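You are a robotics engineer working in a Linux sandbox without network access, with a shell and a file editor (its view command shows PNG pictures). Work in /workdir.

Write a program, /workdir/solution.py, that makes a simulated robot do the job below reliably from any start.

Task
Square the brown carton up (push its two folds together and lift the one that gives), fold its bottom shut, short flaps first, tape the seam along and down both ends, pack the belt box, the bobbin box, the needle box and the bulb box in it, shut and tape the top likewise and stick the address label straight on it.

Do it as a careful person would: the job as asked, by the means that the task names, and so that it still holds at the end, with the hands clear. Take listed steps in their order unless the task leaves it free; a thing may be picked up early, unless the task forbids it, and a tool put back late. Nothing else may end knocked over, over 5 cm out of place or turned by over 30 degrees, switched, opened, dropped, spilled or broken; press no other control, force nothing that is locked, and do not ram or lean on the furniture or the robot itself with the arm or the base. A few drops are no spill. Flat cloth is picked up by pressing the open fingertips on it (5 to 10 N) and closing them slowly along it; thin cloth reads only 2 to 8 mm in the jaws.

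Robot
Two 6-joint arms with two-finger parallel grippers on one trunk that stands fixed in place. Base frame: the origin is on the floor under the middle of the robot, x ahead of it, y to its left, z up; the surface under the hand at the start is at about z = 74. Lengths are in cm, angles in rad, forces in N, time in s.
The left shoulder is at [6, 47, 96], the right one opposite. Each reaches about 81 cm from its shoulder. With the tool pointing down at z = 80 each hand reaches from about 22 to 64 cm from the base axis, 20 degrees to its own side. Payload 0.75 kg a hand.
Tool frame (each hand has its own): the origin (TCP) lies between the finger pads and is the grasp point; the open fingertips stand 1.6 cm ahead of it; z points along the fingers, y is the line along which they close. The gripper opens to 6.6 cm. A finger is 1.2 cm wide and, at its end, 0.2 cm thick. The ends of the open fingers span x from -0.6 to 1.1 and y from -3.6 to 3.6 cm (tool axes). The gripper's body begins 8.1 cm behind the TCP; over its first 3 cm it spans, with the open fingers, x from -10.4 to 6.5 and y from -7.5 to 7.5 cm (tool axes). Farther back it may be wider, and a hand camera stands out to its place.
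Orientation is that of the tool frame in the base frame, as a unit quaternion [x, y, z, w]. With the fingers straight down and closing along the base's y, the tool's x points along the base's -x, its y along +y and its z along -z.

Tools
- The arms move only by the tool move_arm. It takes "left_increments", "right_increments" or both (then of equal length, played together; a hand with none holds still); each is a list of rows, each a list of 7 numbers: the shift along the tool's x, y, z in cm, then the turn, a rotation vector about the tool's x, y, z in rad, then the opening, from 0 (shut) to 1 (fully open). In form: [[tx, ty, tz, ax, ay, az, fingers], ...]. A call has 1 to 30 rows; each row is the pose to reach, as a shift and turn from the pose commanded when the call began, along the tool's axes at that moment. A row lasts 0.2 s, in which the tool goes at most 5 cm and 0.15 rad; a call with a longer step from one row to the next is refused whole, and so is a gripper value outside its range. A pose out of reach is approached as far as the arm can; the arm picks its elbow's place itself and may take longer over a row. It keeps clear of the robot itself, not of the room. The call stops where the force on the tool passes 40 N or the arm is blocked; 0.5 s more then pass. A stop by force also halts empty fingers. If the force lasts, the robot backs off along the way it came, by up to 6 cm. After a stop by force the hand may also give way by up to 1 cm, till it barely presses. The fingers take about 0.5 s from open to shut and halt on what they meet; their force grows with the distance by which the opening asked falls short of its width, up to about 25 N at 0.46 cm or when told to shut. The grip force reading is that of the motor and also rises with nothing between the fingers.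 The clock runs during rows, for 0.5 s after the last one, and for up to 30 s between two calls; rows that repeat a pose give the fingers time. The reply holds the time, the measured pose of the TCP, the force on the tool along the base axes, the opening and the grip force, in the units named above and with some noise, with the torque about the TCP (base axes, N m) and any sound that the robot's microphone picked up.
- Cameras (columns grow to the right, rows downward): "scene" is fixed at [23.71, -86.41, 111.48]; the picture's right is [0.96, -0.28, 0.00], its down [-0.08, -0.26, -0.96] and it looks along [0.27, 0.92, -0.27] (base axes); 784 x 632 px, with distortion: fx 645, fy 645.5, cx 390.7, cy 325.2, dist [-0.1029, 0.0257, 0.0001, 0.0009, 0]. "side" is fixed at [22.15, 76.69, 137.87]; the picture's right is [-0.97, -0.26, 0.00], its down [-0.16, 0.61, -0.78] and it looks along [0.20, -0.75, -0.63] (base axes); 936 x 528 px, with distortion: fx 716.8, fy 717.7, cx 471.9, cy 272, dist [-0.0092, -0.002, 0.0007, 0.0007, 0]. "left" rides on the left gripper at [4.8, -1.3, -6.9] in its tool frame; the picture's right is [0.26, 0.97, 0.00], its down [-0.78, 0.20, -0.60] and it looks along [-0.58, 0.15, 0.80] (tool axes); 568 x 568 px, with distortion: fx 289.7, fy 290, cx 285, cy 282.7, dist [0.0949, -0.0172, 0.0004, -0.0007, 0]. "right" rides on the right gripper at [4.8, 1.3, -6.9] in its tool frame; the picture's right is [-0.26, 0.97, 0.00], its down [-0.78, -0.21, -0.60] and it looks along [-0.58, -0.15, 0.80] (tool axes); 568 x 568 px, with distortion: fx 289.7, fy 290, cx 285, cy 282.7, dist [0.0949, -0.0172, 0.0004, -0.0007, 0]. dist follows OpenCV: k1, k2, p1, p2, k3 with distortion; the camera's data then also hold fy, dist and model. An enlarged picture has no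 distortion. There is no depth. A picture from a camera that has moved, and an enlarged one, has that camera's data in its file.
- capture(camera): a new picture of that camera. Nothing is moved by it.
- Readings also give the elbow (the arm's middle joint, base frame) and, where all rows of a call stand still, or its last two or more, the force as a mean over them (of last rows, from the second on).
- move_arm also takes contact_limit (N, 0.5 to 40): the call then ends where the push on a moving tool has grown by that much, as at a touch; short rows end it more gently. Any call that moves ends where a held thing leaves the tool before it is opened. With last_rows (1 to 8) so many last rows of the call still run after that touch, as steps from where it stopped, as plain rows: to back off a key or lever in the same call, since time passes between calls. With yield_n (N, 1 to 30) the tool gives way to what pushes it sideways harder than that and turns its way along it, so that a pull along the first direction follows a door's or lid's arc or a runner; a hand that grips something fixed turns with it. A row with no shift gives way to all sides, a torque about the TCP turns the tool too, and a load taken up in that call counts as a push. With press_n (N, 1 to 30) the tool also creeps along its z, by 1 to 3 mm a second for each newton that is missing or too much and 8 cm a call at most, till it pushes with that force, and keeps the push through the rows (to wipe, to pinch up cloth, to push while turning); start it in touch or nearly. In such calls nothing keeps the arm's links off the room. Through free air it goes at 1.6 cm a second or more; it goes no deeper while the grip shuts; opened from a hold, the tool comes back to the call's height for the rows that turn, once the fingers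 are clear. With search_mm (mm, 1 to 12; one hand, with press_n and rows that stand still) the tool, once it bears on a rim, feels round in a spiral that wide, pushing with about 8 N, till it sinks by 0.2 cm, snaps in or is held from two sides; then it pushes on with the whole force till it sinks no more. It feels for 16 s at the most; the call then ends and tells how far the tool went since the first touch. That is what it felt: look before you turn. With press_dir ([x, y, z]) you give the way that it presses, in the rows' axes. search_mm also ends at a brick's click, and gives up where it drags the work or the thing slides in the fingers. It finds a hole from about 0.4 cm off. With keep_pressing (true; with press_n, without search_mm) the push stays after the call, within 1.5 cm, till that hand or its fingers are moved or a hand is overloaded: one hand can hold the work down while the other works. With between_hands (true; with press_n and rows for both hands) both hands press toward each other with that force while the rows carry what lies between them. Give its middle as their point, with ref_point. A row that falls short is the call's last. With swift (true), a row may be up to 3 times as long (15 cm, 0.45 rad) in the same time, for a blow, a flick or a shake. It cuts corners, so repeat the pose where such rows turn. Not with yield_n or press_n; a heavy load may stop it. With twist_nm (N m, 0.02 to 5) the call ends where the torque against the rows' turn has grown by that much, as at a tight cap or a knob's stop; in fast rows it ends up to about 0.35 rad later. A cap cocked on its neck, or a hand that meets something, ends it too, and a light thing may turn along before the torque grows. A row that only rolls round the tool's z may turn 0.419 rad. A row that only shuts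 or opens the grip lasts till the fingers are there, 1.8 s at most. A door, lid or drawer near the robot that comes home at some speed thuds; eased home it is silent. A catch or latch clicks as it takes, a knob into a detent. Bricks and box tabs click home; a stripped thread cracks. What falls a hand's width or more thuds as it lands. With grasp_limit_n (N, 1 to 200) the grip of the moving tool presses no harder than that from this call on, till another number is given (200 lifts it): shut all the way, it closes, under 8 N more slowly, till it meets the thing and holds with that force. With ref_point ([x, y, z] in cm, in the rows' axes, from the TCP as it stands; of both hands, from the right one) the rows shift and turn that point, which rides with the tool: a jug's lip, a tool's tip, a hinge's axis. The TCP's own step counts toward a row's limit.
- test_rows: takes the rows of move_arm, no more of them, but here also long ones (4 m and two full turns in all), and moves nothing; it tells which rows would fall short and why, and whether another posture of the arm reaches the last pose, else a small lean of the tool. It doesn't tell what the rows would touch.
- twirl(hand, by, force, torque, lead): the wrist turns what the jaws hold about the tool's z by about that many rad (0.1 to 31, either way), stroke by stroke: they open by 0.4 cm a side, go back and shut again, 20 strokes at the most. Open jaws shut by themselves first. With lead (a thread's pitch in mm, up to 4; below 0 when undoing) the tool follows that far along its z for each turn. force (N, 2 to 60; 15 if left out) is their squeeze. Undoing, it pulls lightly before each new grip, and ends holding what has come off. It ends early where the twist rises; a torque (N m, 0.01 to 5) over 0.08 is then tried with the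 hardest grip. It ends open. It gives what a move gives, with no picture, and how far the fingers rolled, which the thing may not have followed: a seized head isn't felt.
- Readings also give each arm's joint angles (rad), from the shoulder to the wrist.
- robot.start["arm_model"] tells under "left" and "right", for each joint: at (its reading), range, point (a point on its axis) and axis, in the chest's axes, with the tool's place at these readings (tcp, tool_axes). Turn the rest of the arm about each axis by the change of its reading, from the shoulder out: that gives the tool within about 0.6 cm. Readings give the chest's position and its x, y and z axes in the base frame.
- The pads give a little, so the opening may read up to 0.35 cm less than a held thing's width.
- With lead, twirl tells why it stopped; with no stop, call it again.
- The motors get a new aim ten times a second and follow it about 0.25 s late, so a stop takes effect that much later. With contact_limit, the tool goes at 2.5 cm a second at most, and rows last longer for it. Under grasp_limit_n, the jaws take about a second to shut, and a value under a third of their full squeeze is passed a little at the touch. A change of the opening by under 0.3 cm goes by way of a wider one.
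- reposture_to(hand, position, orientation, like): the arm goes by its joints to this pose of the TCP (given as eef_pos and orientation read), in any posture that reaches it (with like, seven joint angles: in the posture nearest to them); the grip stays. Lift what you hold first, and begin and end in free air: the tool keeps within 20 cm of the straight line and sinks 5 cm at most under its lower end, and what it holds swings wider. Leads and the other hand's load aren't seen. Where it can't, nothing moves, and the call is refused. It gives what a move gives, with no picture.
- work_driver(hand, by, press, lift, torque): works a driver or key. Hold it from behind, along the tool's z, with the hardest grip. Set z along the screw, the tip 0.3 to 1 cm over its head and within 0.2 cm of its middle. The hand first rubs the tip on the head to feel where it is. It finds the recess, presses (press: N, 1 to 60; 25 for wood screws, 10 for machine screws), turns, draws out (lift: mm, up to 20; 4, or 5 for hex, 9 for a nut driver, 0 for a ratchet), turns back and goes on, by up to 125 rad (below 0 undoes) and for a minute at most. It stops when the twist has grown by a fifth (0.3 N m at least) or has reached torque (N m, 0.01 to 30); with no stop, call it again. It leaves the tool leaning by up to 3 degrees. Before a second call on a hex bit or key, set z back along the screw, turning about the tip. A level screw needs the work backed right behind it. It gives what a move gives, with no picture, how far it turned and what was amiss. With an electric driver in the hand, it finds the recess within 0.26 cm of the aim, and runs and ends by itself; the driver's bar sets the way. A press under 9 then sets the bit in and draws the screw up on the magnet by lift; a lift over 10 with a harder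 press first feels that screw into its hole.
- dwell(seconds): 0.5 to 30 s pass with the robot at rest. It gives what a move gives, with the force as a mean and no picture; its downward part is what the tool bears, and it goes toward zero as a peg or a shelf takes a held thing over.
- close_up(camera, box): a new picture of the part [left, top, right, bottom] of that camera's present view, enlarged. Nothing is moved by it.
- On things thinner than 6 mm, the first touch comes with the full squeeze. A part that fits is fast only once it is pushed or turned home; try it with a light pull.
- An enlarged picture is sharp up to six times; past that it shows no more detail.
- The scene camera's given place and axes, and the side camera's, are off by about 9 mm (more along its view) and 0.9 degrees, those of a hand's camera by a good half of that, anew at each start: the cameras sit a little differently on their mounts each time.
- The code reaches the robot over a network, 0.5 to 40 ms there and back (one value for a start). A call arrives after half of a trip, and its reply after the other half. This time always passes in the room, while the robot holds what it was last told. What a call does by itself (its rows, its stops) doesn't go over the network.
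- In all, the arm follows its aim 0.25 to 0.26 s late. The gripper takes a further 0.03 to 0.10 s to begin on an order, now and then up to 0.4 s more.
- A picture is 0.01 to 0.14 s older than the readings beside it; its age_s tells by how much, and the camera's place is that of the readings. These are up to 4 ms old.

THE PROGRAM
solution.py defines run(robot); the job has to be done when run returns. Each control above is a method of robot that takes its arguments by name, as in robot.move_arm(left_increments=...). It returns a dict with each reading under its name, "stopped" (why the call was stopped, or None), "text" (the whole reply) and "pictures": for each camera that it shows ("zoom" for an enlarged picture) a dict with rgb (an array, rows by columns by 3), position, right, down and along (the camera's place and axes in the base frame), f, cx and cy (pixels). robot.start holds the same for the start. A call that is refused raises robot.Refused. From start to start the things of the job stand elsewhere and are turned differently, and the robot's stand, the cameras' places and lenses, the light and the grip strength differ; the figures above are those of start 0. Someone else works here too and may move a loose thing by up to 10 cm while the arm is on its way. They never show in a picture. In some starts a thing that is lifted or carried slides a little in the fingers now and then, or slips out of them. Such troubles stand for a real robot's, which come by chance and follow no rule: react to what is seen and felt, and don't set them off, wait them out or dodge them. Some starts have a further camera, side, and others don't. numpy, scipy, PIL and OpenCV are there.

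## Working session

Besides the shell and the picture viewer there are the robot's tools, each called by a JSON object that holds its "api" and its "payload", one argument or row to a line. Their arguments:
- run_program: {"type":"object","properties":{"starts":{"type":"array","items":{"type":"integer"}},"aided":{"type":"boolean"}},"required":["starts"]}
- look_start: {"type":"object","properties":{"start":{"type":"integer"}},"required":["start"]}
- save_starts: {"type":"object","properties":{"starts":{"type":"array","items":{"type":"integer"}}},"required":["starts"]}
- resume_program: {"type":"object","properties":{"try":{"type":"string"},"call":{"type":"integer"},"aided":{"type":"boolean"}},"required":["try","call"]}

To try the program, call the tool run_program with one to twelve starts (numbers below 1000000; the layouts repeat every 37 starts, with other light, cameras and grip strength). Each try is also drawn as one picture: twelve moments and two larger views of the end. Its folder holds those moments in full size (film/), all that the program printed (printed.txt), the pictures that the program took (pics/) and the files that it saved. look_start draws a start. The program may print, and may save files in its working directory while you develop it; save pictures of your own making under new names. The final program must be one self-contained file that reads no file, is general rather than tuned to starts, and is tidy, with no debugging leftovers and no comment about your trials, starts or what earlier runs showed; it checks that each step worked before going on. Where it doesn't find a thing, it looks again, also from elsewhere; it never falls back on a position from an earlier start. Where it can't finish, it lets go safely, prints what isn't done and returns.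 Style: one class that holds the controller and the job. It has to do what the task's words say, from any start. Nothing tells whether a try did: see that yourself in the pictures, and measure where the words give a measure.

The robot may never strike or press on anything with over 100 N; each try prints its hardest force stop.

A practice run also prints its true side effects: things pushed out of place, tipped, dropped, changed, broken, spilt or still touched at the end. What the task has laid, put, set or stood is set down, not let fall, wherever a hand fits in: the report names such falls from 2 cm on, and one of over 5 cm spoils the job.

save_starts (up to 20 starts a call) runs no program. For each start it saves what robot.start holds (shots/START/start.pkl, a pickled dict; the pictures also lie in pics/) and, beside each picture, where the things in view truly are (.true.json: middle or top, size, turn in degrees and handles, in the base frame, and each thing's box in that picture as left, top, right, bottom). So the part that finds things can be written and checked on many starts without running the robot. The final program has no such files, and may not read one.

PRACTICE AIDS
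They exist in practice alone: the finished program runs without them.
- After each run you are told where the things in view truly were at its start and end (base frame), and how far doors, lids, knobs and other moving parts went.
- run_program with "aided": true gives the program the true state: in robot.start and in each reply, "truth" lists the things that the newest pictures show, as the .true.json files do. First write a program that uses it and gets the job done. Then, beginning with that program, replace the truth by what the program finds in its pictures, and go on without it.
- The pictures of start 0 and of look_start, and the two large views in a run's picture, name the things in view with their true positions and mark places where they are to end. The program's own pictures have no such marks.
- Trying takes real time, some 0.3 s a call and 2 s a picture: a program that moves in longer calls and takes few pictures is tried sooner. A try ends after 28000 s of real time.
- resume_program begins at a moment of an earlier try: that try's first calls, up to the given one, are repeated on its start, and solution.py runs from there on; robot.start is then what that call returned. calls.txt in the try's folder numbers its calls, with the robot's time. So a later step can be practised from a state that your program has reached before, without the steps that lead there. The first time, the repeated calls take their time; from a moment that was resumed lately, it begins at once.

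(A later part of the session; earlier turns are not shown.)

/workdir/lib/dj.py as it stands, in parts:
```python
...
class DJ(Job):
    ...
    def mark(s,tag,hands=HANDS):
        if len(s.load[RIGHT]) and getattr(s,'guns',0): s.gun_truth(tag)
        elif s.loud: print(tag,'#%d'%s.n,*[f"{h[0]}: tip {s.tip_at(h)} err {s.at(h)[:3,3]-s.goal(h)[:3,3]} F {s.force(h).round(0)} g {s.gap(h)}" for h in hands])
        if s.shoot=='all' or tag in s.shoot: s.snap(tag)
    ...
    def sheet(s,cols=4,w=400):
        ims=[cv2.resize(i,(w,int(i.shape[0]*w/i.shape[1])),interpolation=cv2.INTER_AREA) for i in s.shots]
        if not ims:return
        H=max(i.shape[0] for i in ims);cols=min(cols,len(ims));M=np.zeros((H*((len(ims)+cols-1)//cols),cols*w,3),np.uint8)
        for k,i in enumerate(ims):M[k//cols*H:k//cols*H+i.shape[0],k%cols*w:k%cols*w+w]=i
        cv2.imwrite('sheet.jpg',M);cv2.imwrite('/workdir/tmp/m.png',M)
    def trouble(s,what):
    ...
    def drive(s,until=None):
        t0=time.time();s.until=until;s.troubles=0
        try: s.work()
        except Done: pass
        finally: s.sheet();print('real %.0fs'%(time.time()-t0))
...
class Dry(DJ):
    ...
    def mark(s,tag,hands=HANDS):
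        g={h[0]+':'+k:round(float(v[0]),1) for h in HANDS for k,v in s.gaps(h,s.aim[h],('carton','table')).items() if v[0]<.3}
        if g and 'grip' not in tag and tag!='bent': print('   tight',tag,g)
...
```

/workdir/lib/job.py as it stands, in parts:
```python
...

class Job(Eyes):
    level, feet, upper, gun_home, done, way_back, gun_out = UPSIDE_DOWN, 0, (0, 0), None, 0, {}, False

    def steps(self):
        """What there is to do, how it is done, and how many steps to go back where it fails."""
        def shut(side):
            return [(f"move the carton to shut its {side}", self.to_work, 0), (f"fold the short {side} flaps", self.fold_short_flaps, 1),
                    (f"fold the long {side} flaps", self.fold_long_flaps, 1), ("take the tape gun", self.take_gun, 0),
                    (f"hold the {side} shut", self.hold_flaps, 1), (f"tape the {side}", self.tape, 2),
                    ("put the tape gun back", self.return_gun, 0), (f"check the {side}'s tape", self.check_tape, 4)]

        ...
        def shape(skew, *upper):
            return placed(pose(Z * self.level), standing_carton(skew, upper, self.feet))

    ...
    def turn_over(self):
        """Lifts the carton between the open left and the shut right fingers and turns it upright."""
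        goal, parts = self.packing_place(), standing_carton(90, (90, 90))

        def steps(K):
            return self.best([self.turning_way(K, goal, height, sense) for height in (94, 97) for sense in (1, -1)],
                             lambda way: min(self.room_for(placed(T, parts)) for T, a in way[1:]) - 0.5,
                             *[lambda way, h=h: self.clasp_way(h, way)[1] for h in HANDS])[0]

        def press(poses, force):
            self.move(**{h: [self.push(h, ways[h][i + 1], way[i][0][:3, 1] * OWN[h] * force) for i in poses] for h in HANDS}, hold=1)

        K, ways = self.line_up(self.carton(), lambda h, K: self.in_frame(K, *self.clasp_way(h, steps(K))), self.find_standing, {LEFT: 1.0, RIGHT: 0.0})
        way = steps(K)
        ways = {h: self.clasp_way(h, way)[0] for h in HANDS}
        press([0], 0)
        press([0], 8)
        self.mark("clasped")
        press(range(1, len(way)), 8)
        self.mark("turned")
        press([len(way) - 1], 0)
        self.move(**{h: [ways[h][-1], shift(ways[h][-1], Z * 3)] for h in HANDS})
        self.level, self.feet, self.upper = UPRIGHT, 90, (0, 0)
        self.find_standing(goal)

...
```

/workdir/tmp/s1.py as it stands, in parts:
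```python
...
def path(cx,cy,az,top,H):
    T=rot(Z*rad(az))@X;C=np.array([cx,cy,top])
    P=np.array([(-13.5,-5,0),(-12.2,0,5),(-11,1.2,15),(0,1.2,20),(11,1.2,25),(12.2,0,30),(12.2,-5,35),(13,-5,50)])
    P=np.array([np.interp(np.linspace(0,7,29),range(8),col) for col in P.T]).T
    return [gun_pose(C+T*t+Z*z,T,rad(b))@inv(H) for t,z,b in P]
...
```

```bash
cd /workdir; cat runs/091_start2/printed.txt | head -50; ls runs/091_start2; sed -n 300,325p runs/091_start2/calls.txt | cut -c1-200; head -45 runs/091_start1/printed.txt
```

```text
== 1 find the things #60
   place [ 44.9 -11.9  -0.2] [ 45.9 -11.9] -0.21 0.9
   floor 74.32 pin 0.19
== 2 ease the carton's creases #83
   tips apart 38.0
   tips apart 35.15
== 3 push its folds together #103
   stand at [ 39.  -18.6] 90.0 right 0.9
Could not stand it up: the jaws missed the carton.
   at 113 ['stand_up:427', 'lift:184']
   stand at [ 39.  -18.4] 90.0 right 0.9
Could not stand it up: the jaws missed the carton.
   at 135 ['stand_up:427', 'lift:184']
   stand at [ 39.  -20.3] 90.0 right 0.78
   ! 159 ["right hand out of reach, approached as far as the arm can: row 1 (row 1: the arm can't take that pose from this posture; short by 0.0 cm and 0.052 r
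   standing [ 37.9 -21.6  87.7  45.7  -0.5  -0.3   0.   -3.2]
== 4 stand it up #164
   bend at [38. -6.] 70.0 1.2
   standing [ 38.  -21.6  87.9  47.   -1.1  -1.8  -0.6  -0.3]
   tips apart 10.76 11.57
   standing [38.4 -5.2 70.6 89.2 -4.  -2.9 -1.   3.2]
== 5 square it #183
   work at [38.5 -9. ] 145.0 1.3
   standing [38.3 -5.3 70.5 91.5  3.9  7.7 -0.5  2.1]
   standing [ 38.4  -7.9 122.5  90.4  -4.9   0.2   2.9  -9.3]
   standing [ 38.4  -8.  122.7  90.4  -2.3  -1.8   0.9  -8.2]
   standing [ 38.3  -9.2 144.9  90.6  -3.8   0.    3.3  -4.5]
== 6 move the carton to shut its bottom #216
   standing [ 38.3  -9.1 145.2  90.8  -2.5   0.    0.1  -7.6]
   fold short by 0.27
== 7 fold the short bottom flaps #227
   standing [ 38.6  -8.7 145.2  87.7  90.    2.1  90.   -0.8]
   fold short by 0.6
== 8 fold the long bottom flaps #239
== 9 take the tape gun #249
   standing [ 39.   -8.  141.   91.   90.   53.7  89.9  52.3]
   held at 0.59
== 10 hold the bottom shut #253
   gun [ 0.1  0.  -0.7 -0.1  1.2 -1.4] [[163, 191], [12, 14]]
   ! 261 ['heard: rip']
   gun [ 0.4  0.  -0.6  1.3 -0.2 -1.2] [[306, 348], [5, 11]]
   ! 267 ['heard: rip, rip, rip']
   ! 271 ['heard: rip']
   ! 272 ['heard: rip, rip, rip']
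   ! 278 ['heard: rip']
   ! 280 ['heard: snap']
== 11 tape the bottom #281
== 12 put the tape gun back #292
   standing [ 39.1  -7.5 141.5  90.8  90.   87.1  90.   88.7]
== 13 check the bottom's tape #303
calls.txt
film
film.png
pics
printed.txt
s103.pkl
s164.pkl
s183.pkl
s216.pkl
s227.pkl
s239.pkl
s249.pkl
s253.pkl
s281.pkl
s292.pkl
s303.pkl
s60.pkl
s83.pkl
sheet.jpg
snap_01.jpg
snap_02.jpg
snap_03.jpg
snap_04.jpg
snap_05.jpg
solution.py
trouble_114.pkl
trouble_136.pkl
trouble_321.pkl
trouble_342.pkl
trouble_349.pkl
300 557.6 s capture
301 559.2 s move_arm
302 559.3 s capture
303 560.4 s dwell
304 576.1 s move_arm
305 580.9 s move_arm
306 585.5 s move_arm
307 586.2 s move_arm
308 587.1 s move_arm
309 587.8 s move_arm
310 587.9 s capture
311 587.9 s capture
312 589.5 s move_arm
313 590.9 s move_arm
314 596.5 s move_arm
315 602.0 s move_arm
316 603.2 s move_arm
317 604.5 s move_arm
318 604.6 s capture
319 604.6 s capture
320 604.9 s capture
321 612.3 s close_up
322 613.5 s move_arm
323 616.4 s move_arm
324 617.8 s move_arm
325 620.7 s move_arm
== 1 find the things #56
   place [43.5 -0.9 -2.5] [43.5 -0.9] -2.53 0.68
   floor 74.12 pin 1.03
   place [43.5 -0.9 -2.4] [44.5 -2.4] -2.39 0.74
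   floor 74.12 pin 0.24
== 2 ease the carton's creases #97
   tips apart 37.95
   tips apart 34.92
== 3 push its folds together #115
   stand at [39.  -7.5] 90.0 right 0.9
   standing [37.7 -7.8 88.2 46.2  2.5 -0.7  0.2  2. ]
== 4 stand it up #132
   bend at [38. -3.] 70.0 1.2
   standing [37.9 -8.3 88.5 47.6  0.  -2.8 -0.1  1.2]
   tips apart 10.6 11.57
   standing [38.3 -3.8 71.  89.5 -1.7 -1.8 -2.   3.6]
== 5 square it #150
   work at [38.5 -9. ] 145.0 1.3
   standing [38.2 -3.9 70.9 91.   4.6 -0.1 -0.4 -0.8]
   standing [ 38.5  -7.5 122.2  90.8  -3.3   0.3   0.9   3.7]
   standing [ 38.5  -7.5 121.9  91.6  -2.9   0.3   0.9  -1. ]
   standing [ 38.3  -8.9 144.7  90.6  -2.9  -0.9   3.8  -1.2]
== 6 move the carton to shut its bottom #182
   standing [ 38.3  -8.8 145.   90.8  -1.1  -3.5   0.4  -2. ]
   fold short by 0.23
== 7 fold the short bottom flaps #194
   standing [ 38.4  -9.1 149.4  90.8  90.   -0.4  90.   -0. ]
   fold short by 0.59
== 8 fold the long bottom flaps #206
== 9 take the tape gun #216
   standing [ 38.9  -8.6 144.3  90.8  90.   53.1  90.1  53.5]
   held at 0.5
== 10 hold the bottom shut #221
   gun [ 0.5 -0.  -0.6  0.6  0.5 -1.5] [[115, 135], [13, 16]]
   ! 229 ['heard: rip']
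   gun [ 0.6 -0.  -0.1  0.1 -0.7 -2.1] [[116, 141], [0, 0]]
   ! 236 ['heard: rip, rip, rip']
   ! 240 ['heard: rip, rip, rip']
   ! 241 ['heard: rip, rip']
   ! 247 ['heard: rip']
   ! 249 ['heard: snap']
== 11 tape the bottom #250
== 12 put the tape gun back #259
   standing [ 39.1  -8.9 142.4  89.6  90.   92.7  90.   90. ]
== 13 check the bottom's tape #270
```

View /workdir/runs/091_start1/film.png

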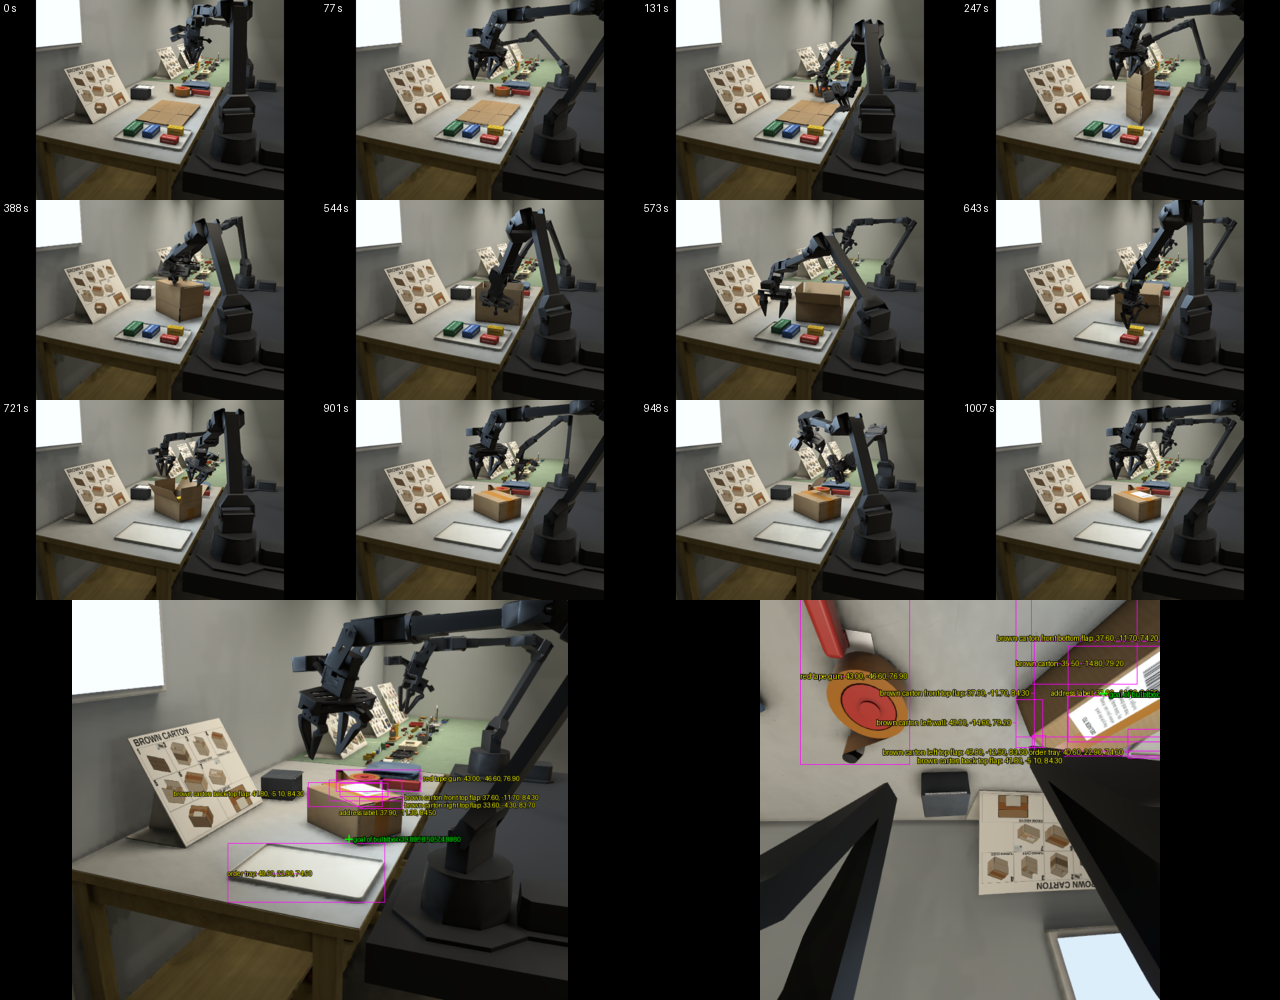

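View /workdir/runs/091_start2/sheet.jpg

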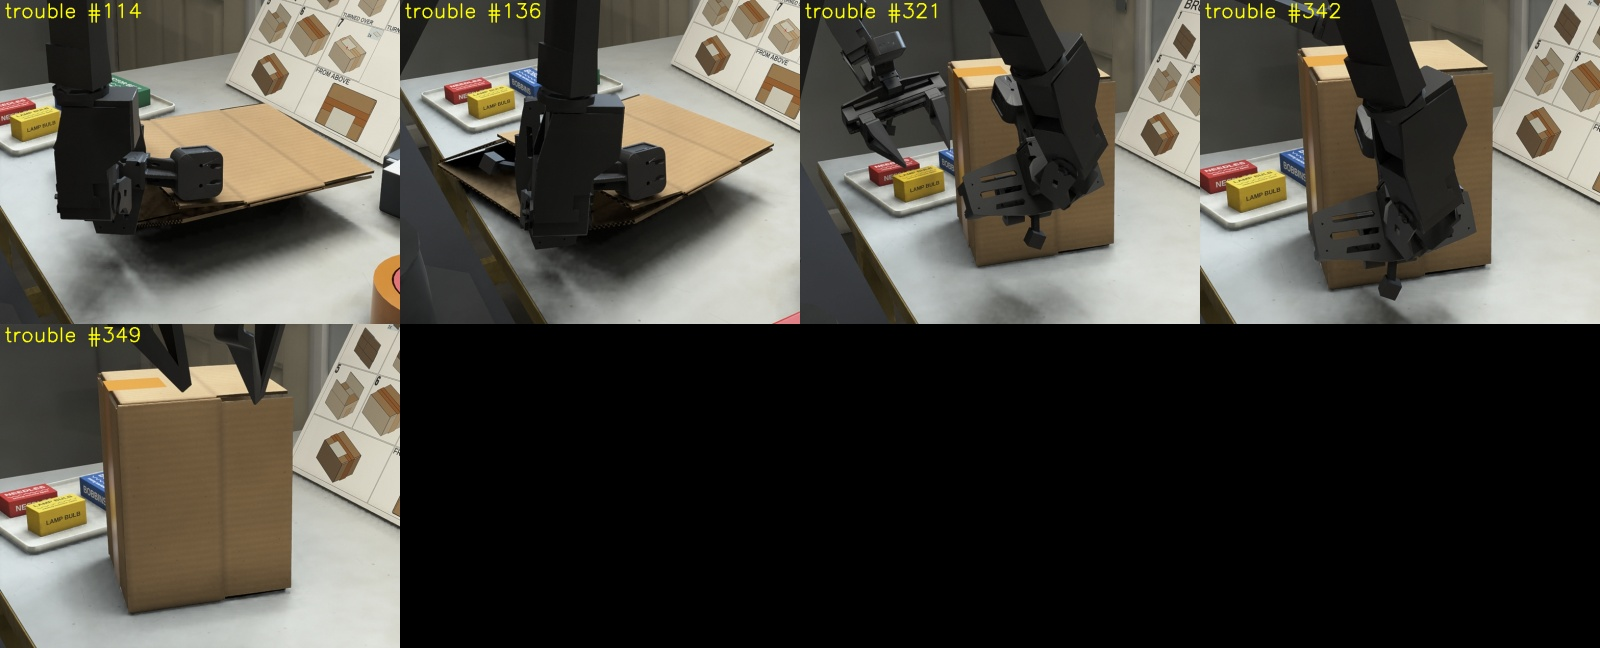

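```bash
cd /workdir; ls runs/091_start1/pics | sed -n '1,400p' | tr '\n' ' ' | cut -c1-3500; echo; ls runs/091_start2/film; ls runs/091_start2/pics | tail -40 | tr '\n' ' '; grep -n "heard" runs/085_start3/printed.txt runs/083_start3/printed.txt | head -30
```

```text
000_left.json 000_left.png 000_right.json 000_right.png 000_scene.json 000_scene.png 000_side.json 000_side.png 001_scene.json 001_scene.png 004_scene.json 004_scene.png 006_left.json 006_left.png 009_left.json 009_left.png 011_left.json 011_left.png 013_left.json 013_left.png 016_left.json 016_left.png 018_left.json 018_left.png 021_left.json 021_left.png 023_left.json 023_left.png 026_left.json 026_left.png 028_left.json 028_left.png 032_right.json 032_right.png 035_right.json 035_right.png 037_right.json 037_right.png 039_right.json 039_right.png 042_right.json 042_right.png 046_right.json 046_right.png 049_right.json 049_right.png 052_right.json 052_right.png 054_right.json 054_right.png 057_right.json 057_right.png 059_scene.json 059_scene.png 061_left.json 061_left.png 065_right.json 065_right.png 067_right.json 067_right.png 077_scene.json 077_scene.png 078_left.json 078_left.png 079_right.json 079_right.png 088_scene.json 088_scene.png 089_left.json 089_left.png 090_right.json 090_right.png 096_scene.json 096_scene.png 097_left.json 097_left.png 098_right.json 098_right.png 112_scene.json 112_scene.png 113_left.json 113_left.png 114_right.json 114_right.png 121_scene.json 121_scene.png 122_left.json 122_left.png 123_right.json 123_right.png 133_scene.json 133_scene.png 134_left.json 134_left.png 135_right.json 135_right.png 140_scene.json 140_scene.png 141_left.json 141_left.png 142_right.json 142_right.png 151_scene.json 151_scene.png 152_left.json 152_left.png 153_right.json 153_right.png 159_scene.json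 159_scene.png 160_left.json 160_left.png 161_right.json 161_right.png 170_scene.json 170_scene.png 171_left.json 171_left.png 172_right.json 172_right.png 179_scene.json 179_scene.png 180_left.json 180_left.png 181_right.json 181_right.png 187_scene.json 187_scene.png 188_left.json 188_left.png 189_right.json 189_right.png 194_scene.json 194_scene.png 195_left.json 195_left.png 196_right.json 196_right.png 202_scene.json 202_scene.png 203_left.json 203_left.png 204_right.json 204_right.png 211_scene.json 211_scene.png 212_left.json 212_left.png 213_right.json 213_right.png 224_scene.json 224_scene.png 225_left.json 225_left.png 226_right.json 226_right.png 236_right.json 236_right.png 245_scene.json 245_scene.png 246_left.json 246_left.png 250_left.json 250_left.png 258_left.json 258_left.png 287_right.json 287_right.png 290_scene.json 290_scene.png 291_left.json 291_left.png 292_right.json 292_right.png 294_right.json 294_right.png 296_left.json 296_left.png 298_left.json 298_left.png 306_scene.json 306_scene.png 307_left.json 307_left.png 314_scene.json 314_scene.png 315_left.json 315_left.png 321_scene.json 321_scene.png 322_left.json 322_left.png 323_right.json 323_right.png 329_scene.json 329_scene.png 330_left.json 330_left.png 331_right.json 331_right.png 333_scene.json 333_scene.png 334_left.json 334_left.png 339_scene.json 339_scene.png 340_left.json 340_left.png 343_scene.json 343_scene.png 344_left.json 344_left.png 358_scene.json 358_scene.png 359_left.json 359_left.png 362_scene.json 362_scene.png 363_left.json 363_left.png 379_scene.json 379_scene.png 380_left.json 380_left.png 385_scene.json 385_scene.png 386_left.json 386_left.png 389_scene.json 389_scene.png 390_left.json 390_left.png 407_scene.json 407_scene.png 408_left.json 408_left.png 413_scene.json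 413_scene.png 414_left.json 414_left.png 417_scene.json 417_scene.png 418_left.json 418_left.png 440_scene.json 440_scene.png 441_left.json 441_left.png 442_ri

00_0s.png
01_44s.png
02_82s.png
03_126s.png
04_200s.png
05_268s.png
06_343s.png
07_407s.png
08_484s.png
09_581s.png
10_605s.png
11_688s.png
294_left.json 294_left.png 324_right.json 324_right.png 327_scene.json 327_scene.png 328_left.json 328_left.png 329_right.json 329_right.png 331_right.json 331_right.png 333_left.json 333_left.png 335_left.json 335_left.png 344_scene.json 344_scene.png 345_left.json 345_left.png 352_scene.json 352_scene.png 353_left.json 353_left.png 354_scene.json 354_scene.png 355_zoom.json 355_zoom.png 368_scene.json 368_scene.png 369_left.json 369_left.png 375_scene.json 375_scene.png 376_left.json 376_left.png 377_zoom.json 377_zoom.png 384_zoom.json 384_zoom.png runs/085_start3/printed.txt:49:   ! 516 ['heard: rip, snap, rip']
runs/085_start3/printed.txt:51:   ! 521 ['heard: rip, rip, rip']
runs/085_start3/printed.txt:52:   ! 525 ['heard: rip, rip, rip']
runs/085_start3/printed.txt:53:   ! 526 ['heard: rip, rip']
runs/085_start3/printed.txt:54:   ! 531 ['heard: rip']
runs/085_start3/printed.txt:55:   ! 534 ['heard: snap']
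runs/083_start3/printed.txt:4:   ! 240 ['heard: rip']
runs/083_start3/printed.txt:8:   ! 251 ['heard: rip, rip, rip']
runs/083_start3/printed.txt:11:   ! 258 ['heard: rip, rip']
runs/083_start3/printed.txt:12:   ! 259 ['heard: rip, rip, rip']
runs/083_start3/printed.txt:15:   ! 267 ['heard: rip, rip']
runs/083_start3/printed.txt:24:   ! 276 ['heard: snap']
```

View /workdir/runs/091_start2/film.png

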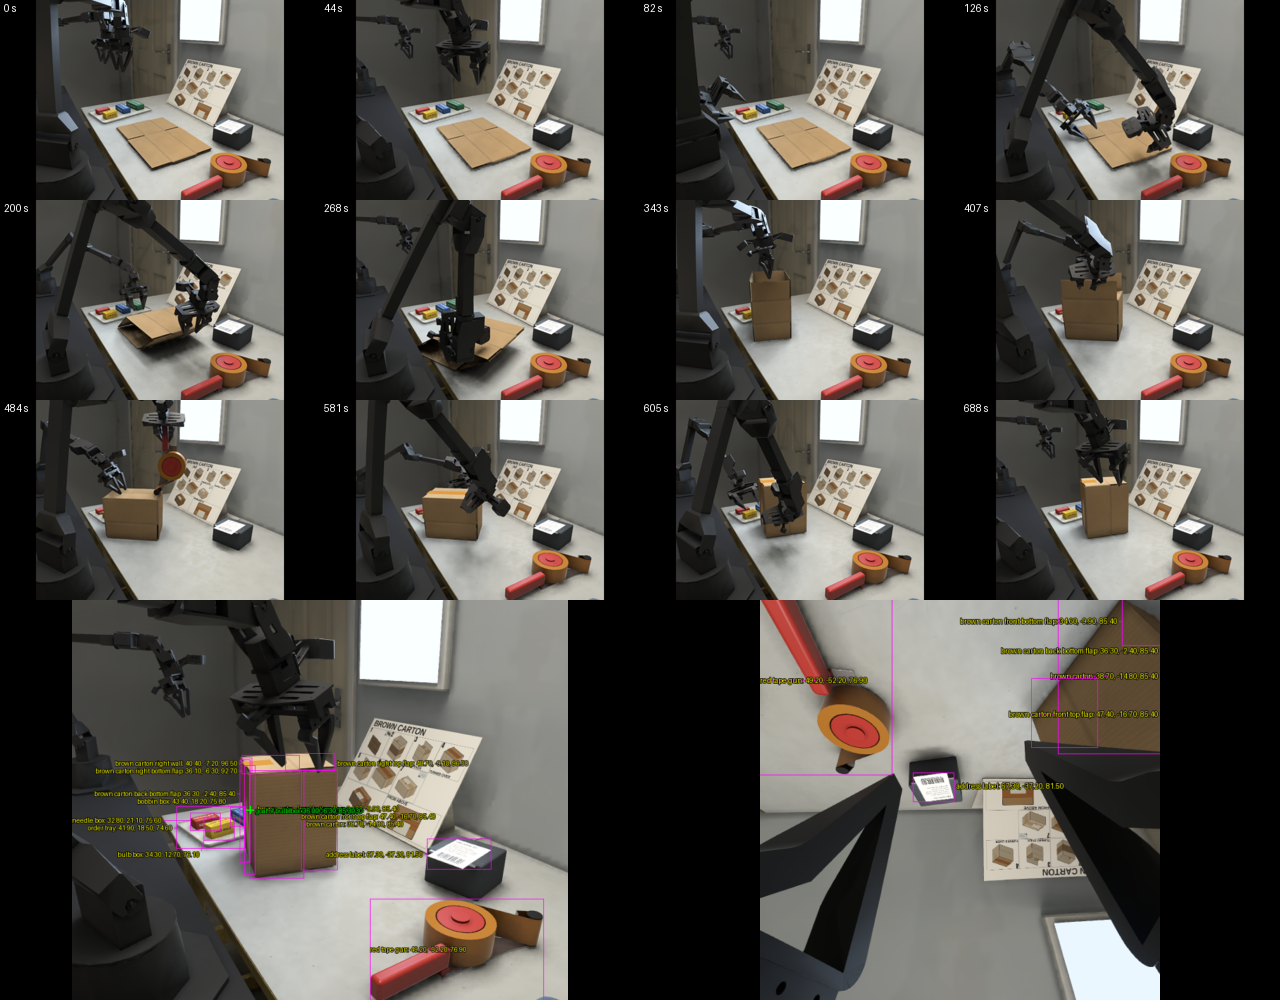

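```bash
cd /workdir; ls runs/091_start1/pics/*.png | tail -28 | xargs -n1 basename | tr '\n' ' '; cat > tmp/mont.py <<'E'
import sys,cv2,numpy as np
# usage: mont.py cols width files...
cols,w=int(sys.argv[1]),int(sys.argv[2]);ims=[]
for f in sys.argv[3:]:
    i=cv2.imread(f);i=cv2.resize(i,(w,int(i.shape[0]*w/i.shape[1])),interpolation=cv2.INTER_AREA);cv2.putText(i,f.split('/')[-1][:-4],(5,18),0,.55,(0,255,255),2);ims.append(i)
H=max(i.shape[0] for i in ims);M=np.zeros((H*((len(ims)+cols-1)//cols),cols*w,3),np.uint8)
for k,i in enumerate(ims):M[k//cols*H:k//cols*H+i.shape[0],k%cols*w:k%cols*w+w]=i
cv2.imwrite('/workdir/tmp/m.png',M)
E
```

```text
456_left.png 457_right.png 467_scene.png 468_left.png 469_right.png 477_right.png 488_scene.png 489_left.png 493_left.png 500_left.png 529_right.png 532_scene.png 533_left.png 534_right.png 536_right.png 538_left.png 540_left.png 544_right.png 545_scene.png 551_right.png 559_left.png 560_scene.png 561_left.png 575_right.png 576_scene.png 577_scene.png 578_left.png 579_right.png 
```

```bash
cd /workdir/runs/091_start1/pics; python ../../../tmp/mont.py 3 520 294_right.png 296_left.png 298_left.png 536_right.png 538_left.png 540_left.png
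```

```text
(no output)
```

View /workdir/tmp/m.png

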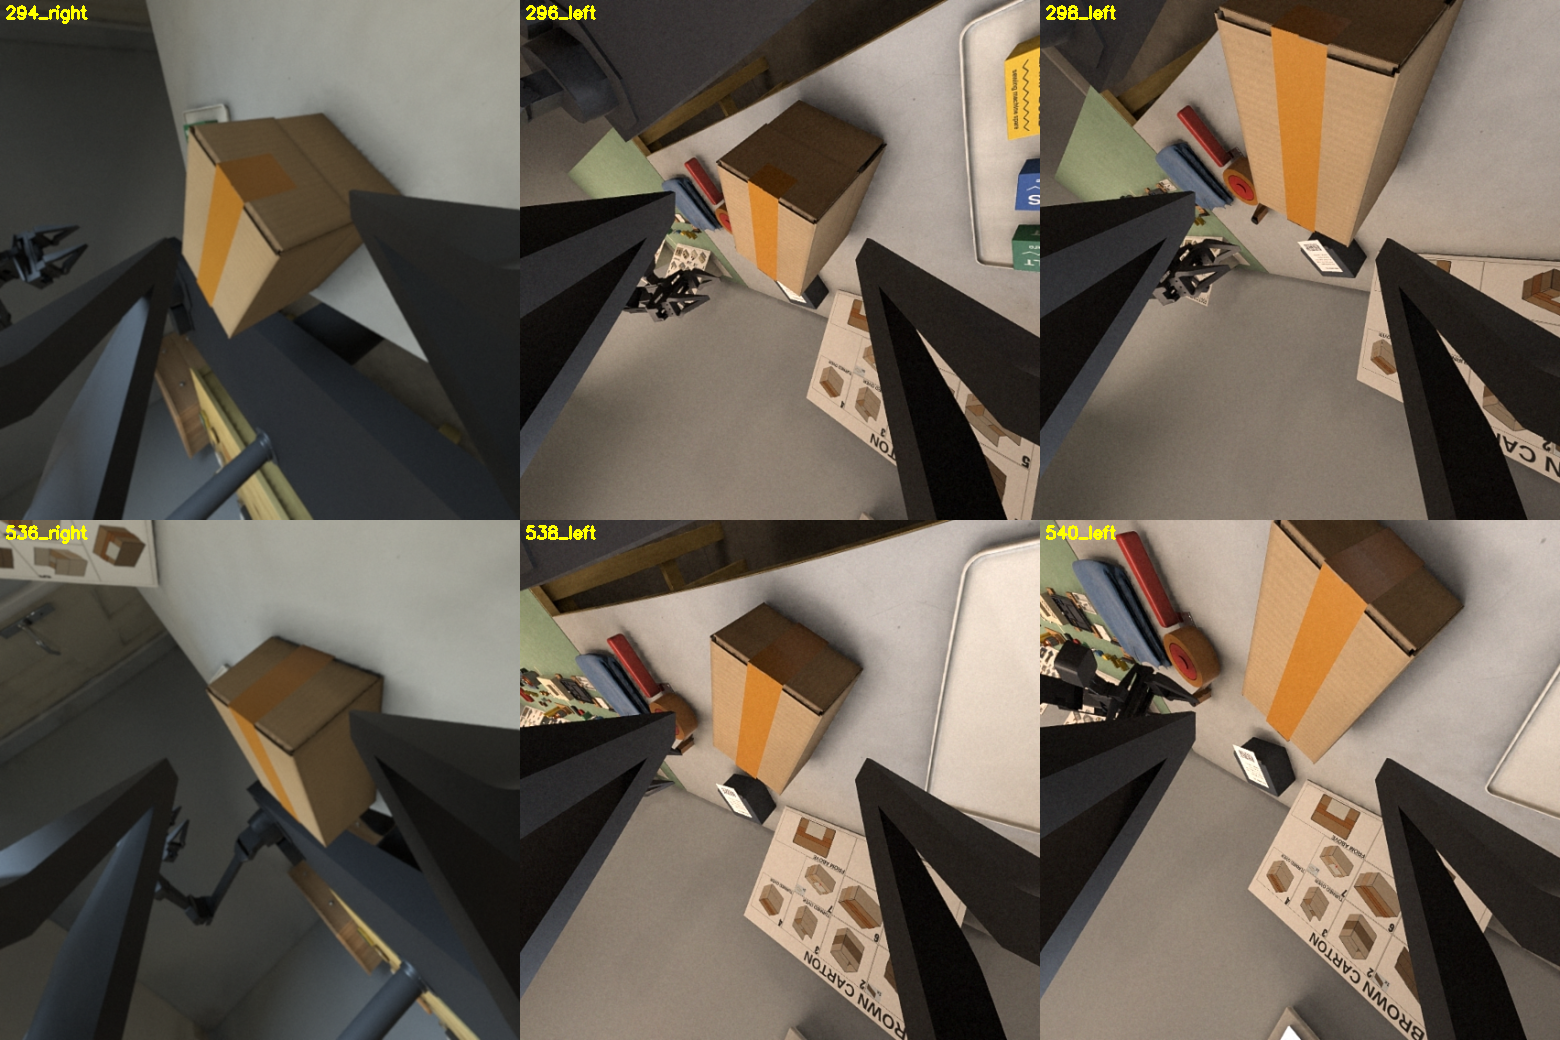

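```bash
cd /workdir; python - <<'E'
s=open('lib/job.py').read()
s=s.replace("""        press(range(1, len(way)), 8)
        self.mark("turned")
""","""        for part in np.array_split(range(1, len(way)), self.parts):
            press(part, 8)
            self.mark("turned")
""").replace("class Job(Eyes):\n","class Job(Eyes):\n    parts = 1\n")
open('lib/job.py','w').write(s)
E
cat > solution.py <<'E'
import sys; sys.path.insert(0,'/workdir/lib')
from dj import *
def run(robot):
    c=DJ(robot);c.guns=0;c.watch=0;c.loud=True;c.shoot='all';c.patience=0;c.parts=7
    c.drive('turn the carton over')
E
```

```text
(no output)
```

{"api": "resume_program", "payload": {
  "try": "091_start2",
  "call": 303,
  "aided": true
}}

```text
start 2: the program ran to its end; ended at 609 s after 25 calls; force stops 1, the hardest at 40 N; side effects: none; picture: runs/092_start2/film.png
truly, at the start (base frame, cm): brown carton middle [45.4, -12.1, 74.2], turned -90.0 degrees; belt box middle [51.7, 20.0, 75.9], turned -77.0 degrees; brown carton inside top [40.9, -12.1, 81.8], turned -90.0 degrees; bobbin box middle [43.5, 18.0, 75.8], turned -82.0 degrees; needle box middle [32.8, 20.8, 75.6], turned 9.0 degrees; bulb box middle [34.3, 12.4, 76.1], turned 14.0 degrees; address label middle [67.3, -37.2, 81.5], turned -77.0 degrees; order tray middle [41.9, 18.2, 74.6], turned -79.0 degrees; brown carton front bottom flap middle [36.5, -12.1, 74.2], turned to 0.0 degrees (shut 90.0, open 0.0); brown carton left bottom flap middle [36.9, -8.6, 74.8], turned to 0.0 degrees (shut 90.0, open 0.0); brown carton back bottom flap middle [36.4, -27.1, 75.1], turned to 0.0 degrees (shut 90.0, open 0.0); brown carton right bottom flap middle [36.7, -30.6, 74.4], turned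 to -0.0 degrees (shut 90.0, open 0.0); brown carton left wall middle [45.4, -8.6, 74.8], turned to 2.0 degrees (shut 90.0, open 0.0); brown carton back wall middle [45.3, -27.1, 75.1], turned to 178.0 degrees (shut 90.0, open 0.0); brown carton right wall middle [45.2, -30.7, 74.4], turned to 2.0 degrees (shut 90.0, open 0.0); brown carton left top flap middle [53.9, -8.7, 74.8], turned to 0.0 degrees (shut 90.0, open 0.0)
truly, at the end (base frame, cm): brown carton middle [34.0, -14.4, 83.3], turned -175.0 degrees; belt box middle [51.7, 20.2, 75.9], turned -78.0 degrees; brown carton inside top [31.3, -7.0, 79.3], turned -175.0 degrees; bobbin box middle [43.4, 18.2, 75.8], turned -83.0 degrees; needle box middle [32.8, 21.1, 75.6], turned 8.0 degrees; bulb box middle [34.3, 12.7, 76.1], turned 13.0 degrees; address label middle [67.3, -37.2, 81.5], turned -77.0 degrees; brown carton back wall middle [32.5, 0.9, 83.3], turned to 90.2 degrees (shut 90.0, open 0.0); brown carton front top flap middle [37.8, -14.1, 91.4], turned to -0.5 degrees (shut 90.0, open 0.0); brown carton back top flap middle [36.3, 1.2, 91.4], turned to 0.8 degrees (shut 90.0, open 0.0); brown carton back bottom flap middle [30.7, -3.1, 78.8], turned to 90.6 degrees (shut 90.0, open 0.0); brown carton front bottom flap middle [31.5, -10.8, 78.8], turned to 90.6 degrees (shut 90.0, open 0.0); brown carton left bottom flap middle [38.0, -6.3, 76.2], turned to 94.7 degrees (shut 90.0, open 0.0); brown carton right bottom flap middle [24.7, -7.6, 82.6], turned to 94.5 degrees (shut 90.0, open 0.0); brown carton left wall middle [43.3, -5.8, 78.5], turned to 89.8 degrees (shut 90.0, open 0.0); brown carton right wall middle [23.2, -7.7, 88.2], turned to 89.8 degrees (shut 90.0, open 0.0)
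truly, parts that move: brown carton front bottom flap turns from 90 (shut) to 0 (open) degrees: 0 at the start, -1.5 to 90.8 on the way, 90.6 at the end; brown carton left bottom flap turns from 90 (shut) to 0 (open) degrees: 0 at the start, -2.1 to 155.6 on the way, 94.7 at the end; brown carton back bottom flap turns from 90 (shut) to 0 (open) degrees: 0 at the start, -8 to 90.8 on the way, 90.6 at the end; brown carton right bottom flap turns from 90 (shut) to 0 (open) degrees: -0 at the start, -1.8 to 156.1 on the way, 94.5 at the end; brown carton left wall turns from 90 (shut) to 0 (open) degrees: 2 at the start, 2 to 135 on the way, 89.8 at the end; brown carton back wall turns from 90 (shut) to 0 (open) degrees: 178 at the start, 45 to 178 on the way, 90.2 at the end; brown carton right wall turns from 90 (shut) to 0 (open) degrees: 2 at the start, 2 to 135 on the way, 89.8 at the end; brown carton left top flap turns from 90 (shut) to 0 (open) degrees: 0 at the start, -0.1 to 2.5 on the way, 1.3 at the end
resume /workdir/runs/091_start2/s303.pkl 0.07
   pack at [34. -6.] -175.0 1.0
   standing [ 38.9  -8.2 143.   90.8  90.   88.1  90.   87.7]
clasped #313 l: tip [43.7 -1.7 85.7] err [ 3.4  2.6 -0.5] F [24. -5. -3.] g 6.59 r: tip [ 34.2 -14.9  86. ] err [-0.4 -0.7 -0.6] F [ -9. -10.  -7.] g 0.0
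   T clasped [34.6, -14.6, 86.7]y-37.0t90 bbf:91 fbf:91 lbf:96 rbf:96 rw:90
turned #315 l: tip [37.8  0.9 92.3] err [1.6 1.3 0. ] F [12. -3. -3.] g 6.59 r: tip [ 34.8 -15.2  91.7] err [ 0.3 -1.5 -0.6] F [-2. -4. -9.] g 0.0
   T turned [35.0, -15.0, 92.4]y-12.0t87 bbf:91 fbf:91 lbf:96 rbf:96 rw:90
turned #317 l: tip [34.9  1.6 94.2] err [0.5 0.8 0.1] F [1. 4. 4.] g 6.59 r: tip [ 35.7 -14.8  93.2] err [ 0.7 -1.8 -0.5] F [-8. -8. -0.] g 0.0
   T turned [35.7, -14.6, 93.7]y0.0t85 bbf:91 fbf:91 lbf:96 rbf:96 rw:90
turned #319 l: tip [34.9  1.4 94.3] err [0.1 0.4 0.2] F [-7.  8.  4.] g 6.59 r: tip [ 36.  -14.6  93.8] err [ 0.7 -1.7 -0.5] F [-1. -4. -5.] g 0.0
   T turned [35.8, -14.5, 93.9]y1.0t89 bbf:91 fbf:91 lbf:95 rbf:96 rw:90
turned #321 l: tip [35.4  1.5 94.8] err [0.4 0.5 0. ] F [ 2.  0. -7.] g 6.59 r: tip [ 35.9 -14.6  94.4] err [ 0.7 -1.7 -0.4] F [ 2. -2. -6.] g 0.0
   T turned [35.8, -14.4, 94.4]y-20.0t87 bbf:91 fbf:91 lbf:95 rbf:95 rw:90
turned #323 l: tip [34.7  1.5 95.4] err [0.4 0.6 0. ] F [10. -6. -3.] g 6.59 r: tip [ 35.4 -14.6  94.7] err [ 0.6 -1.6 -0.5] F [ 9.  0. -3.] g 0.0
   T turned [35.5, -14.4, 94.2]y-172.0t86 bbf:91 fbf:91 lbf:95 rbf:95 rw:90
turned #325 l: tip [33.6  1.7 89.8] err [0.4 0.8 0.1] F [1. 5. 6.] g 6.59 r: tip [ 35.  -14.4  89. ] err [ 0.8 -1.4 -0.4] F [ 3. -5.  6.] g 0.0
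   T turned [35.3, -14.2, 88.5]y-172.0t86 bbf:91 fbf:91 lbf:95 rbf:95 rw:90
   ! 327 ['stopped in row 6 (right hand): the force on the tool passed its limit at 40 N (the readings are from after the stop); the commanded pose is now the 
Could not turn the carton over: a move was stopped (stopped in row 6 (right hand): the force on the tool passed its limit at 40 N (the readings are from after the stop); the commanded pose is now the measured one).
   at 327 ['turn_over:763', 'press:754', 'move:404', 'play:361']
   T trouble [34.3, -14.4, 83.7]y-174.0t90 bbf:91 fbf:91 lbf:95 rbf:94 rw:90
real 53s
```

View /workdir/runs/092_start2/sheet.jpg

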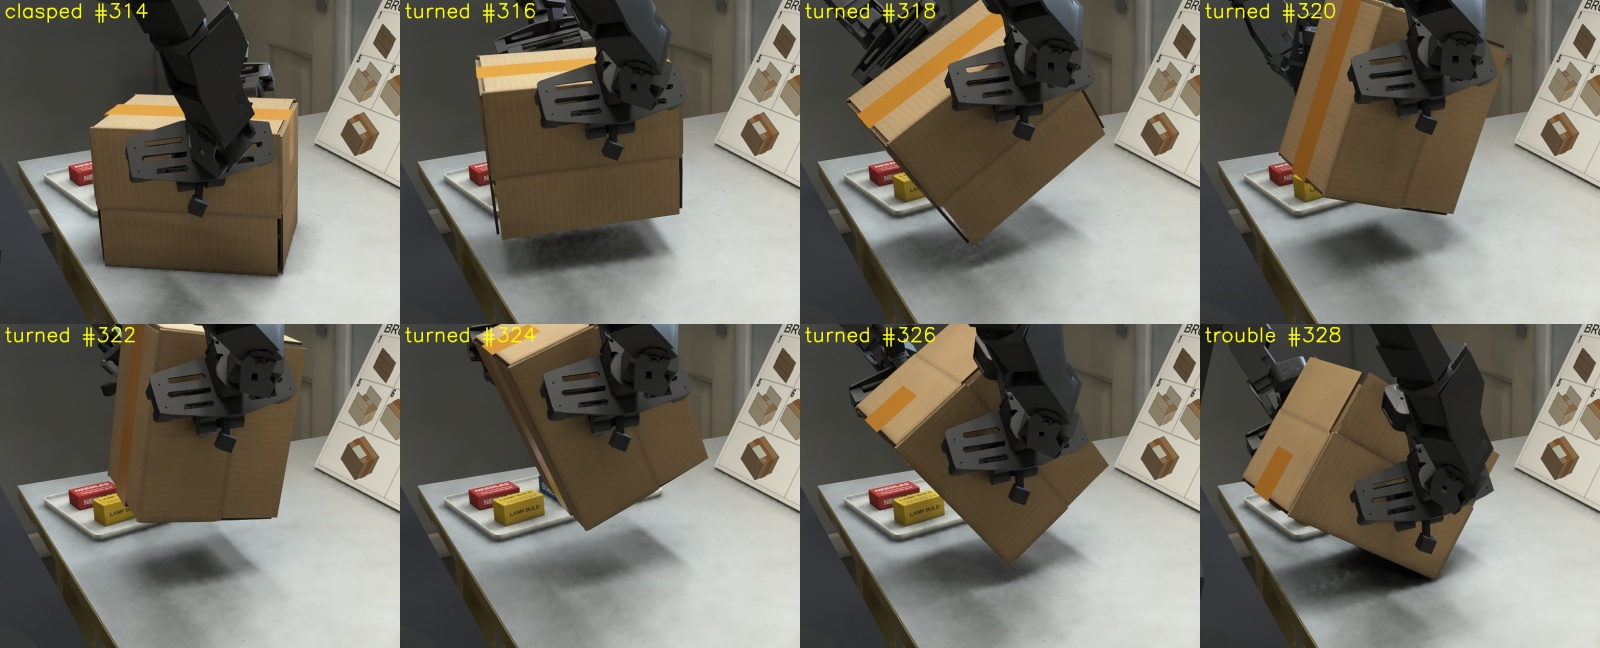

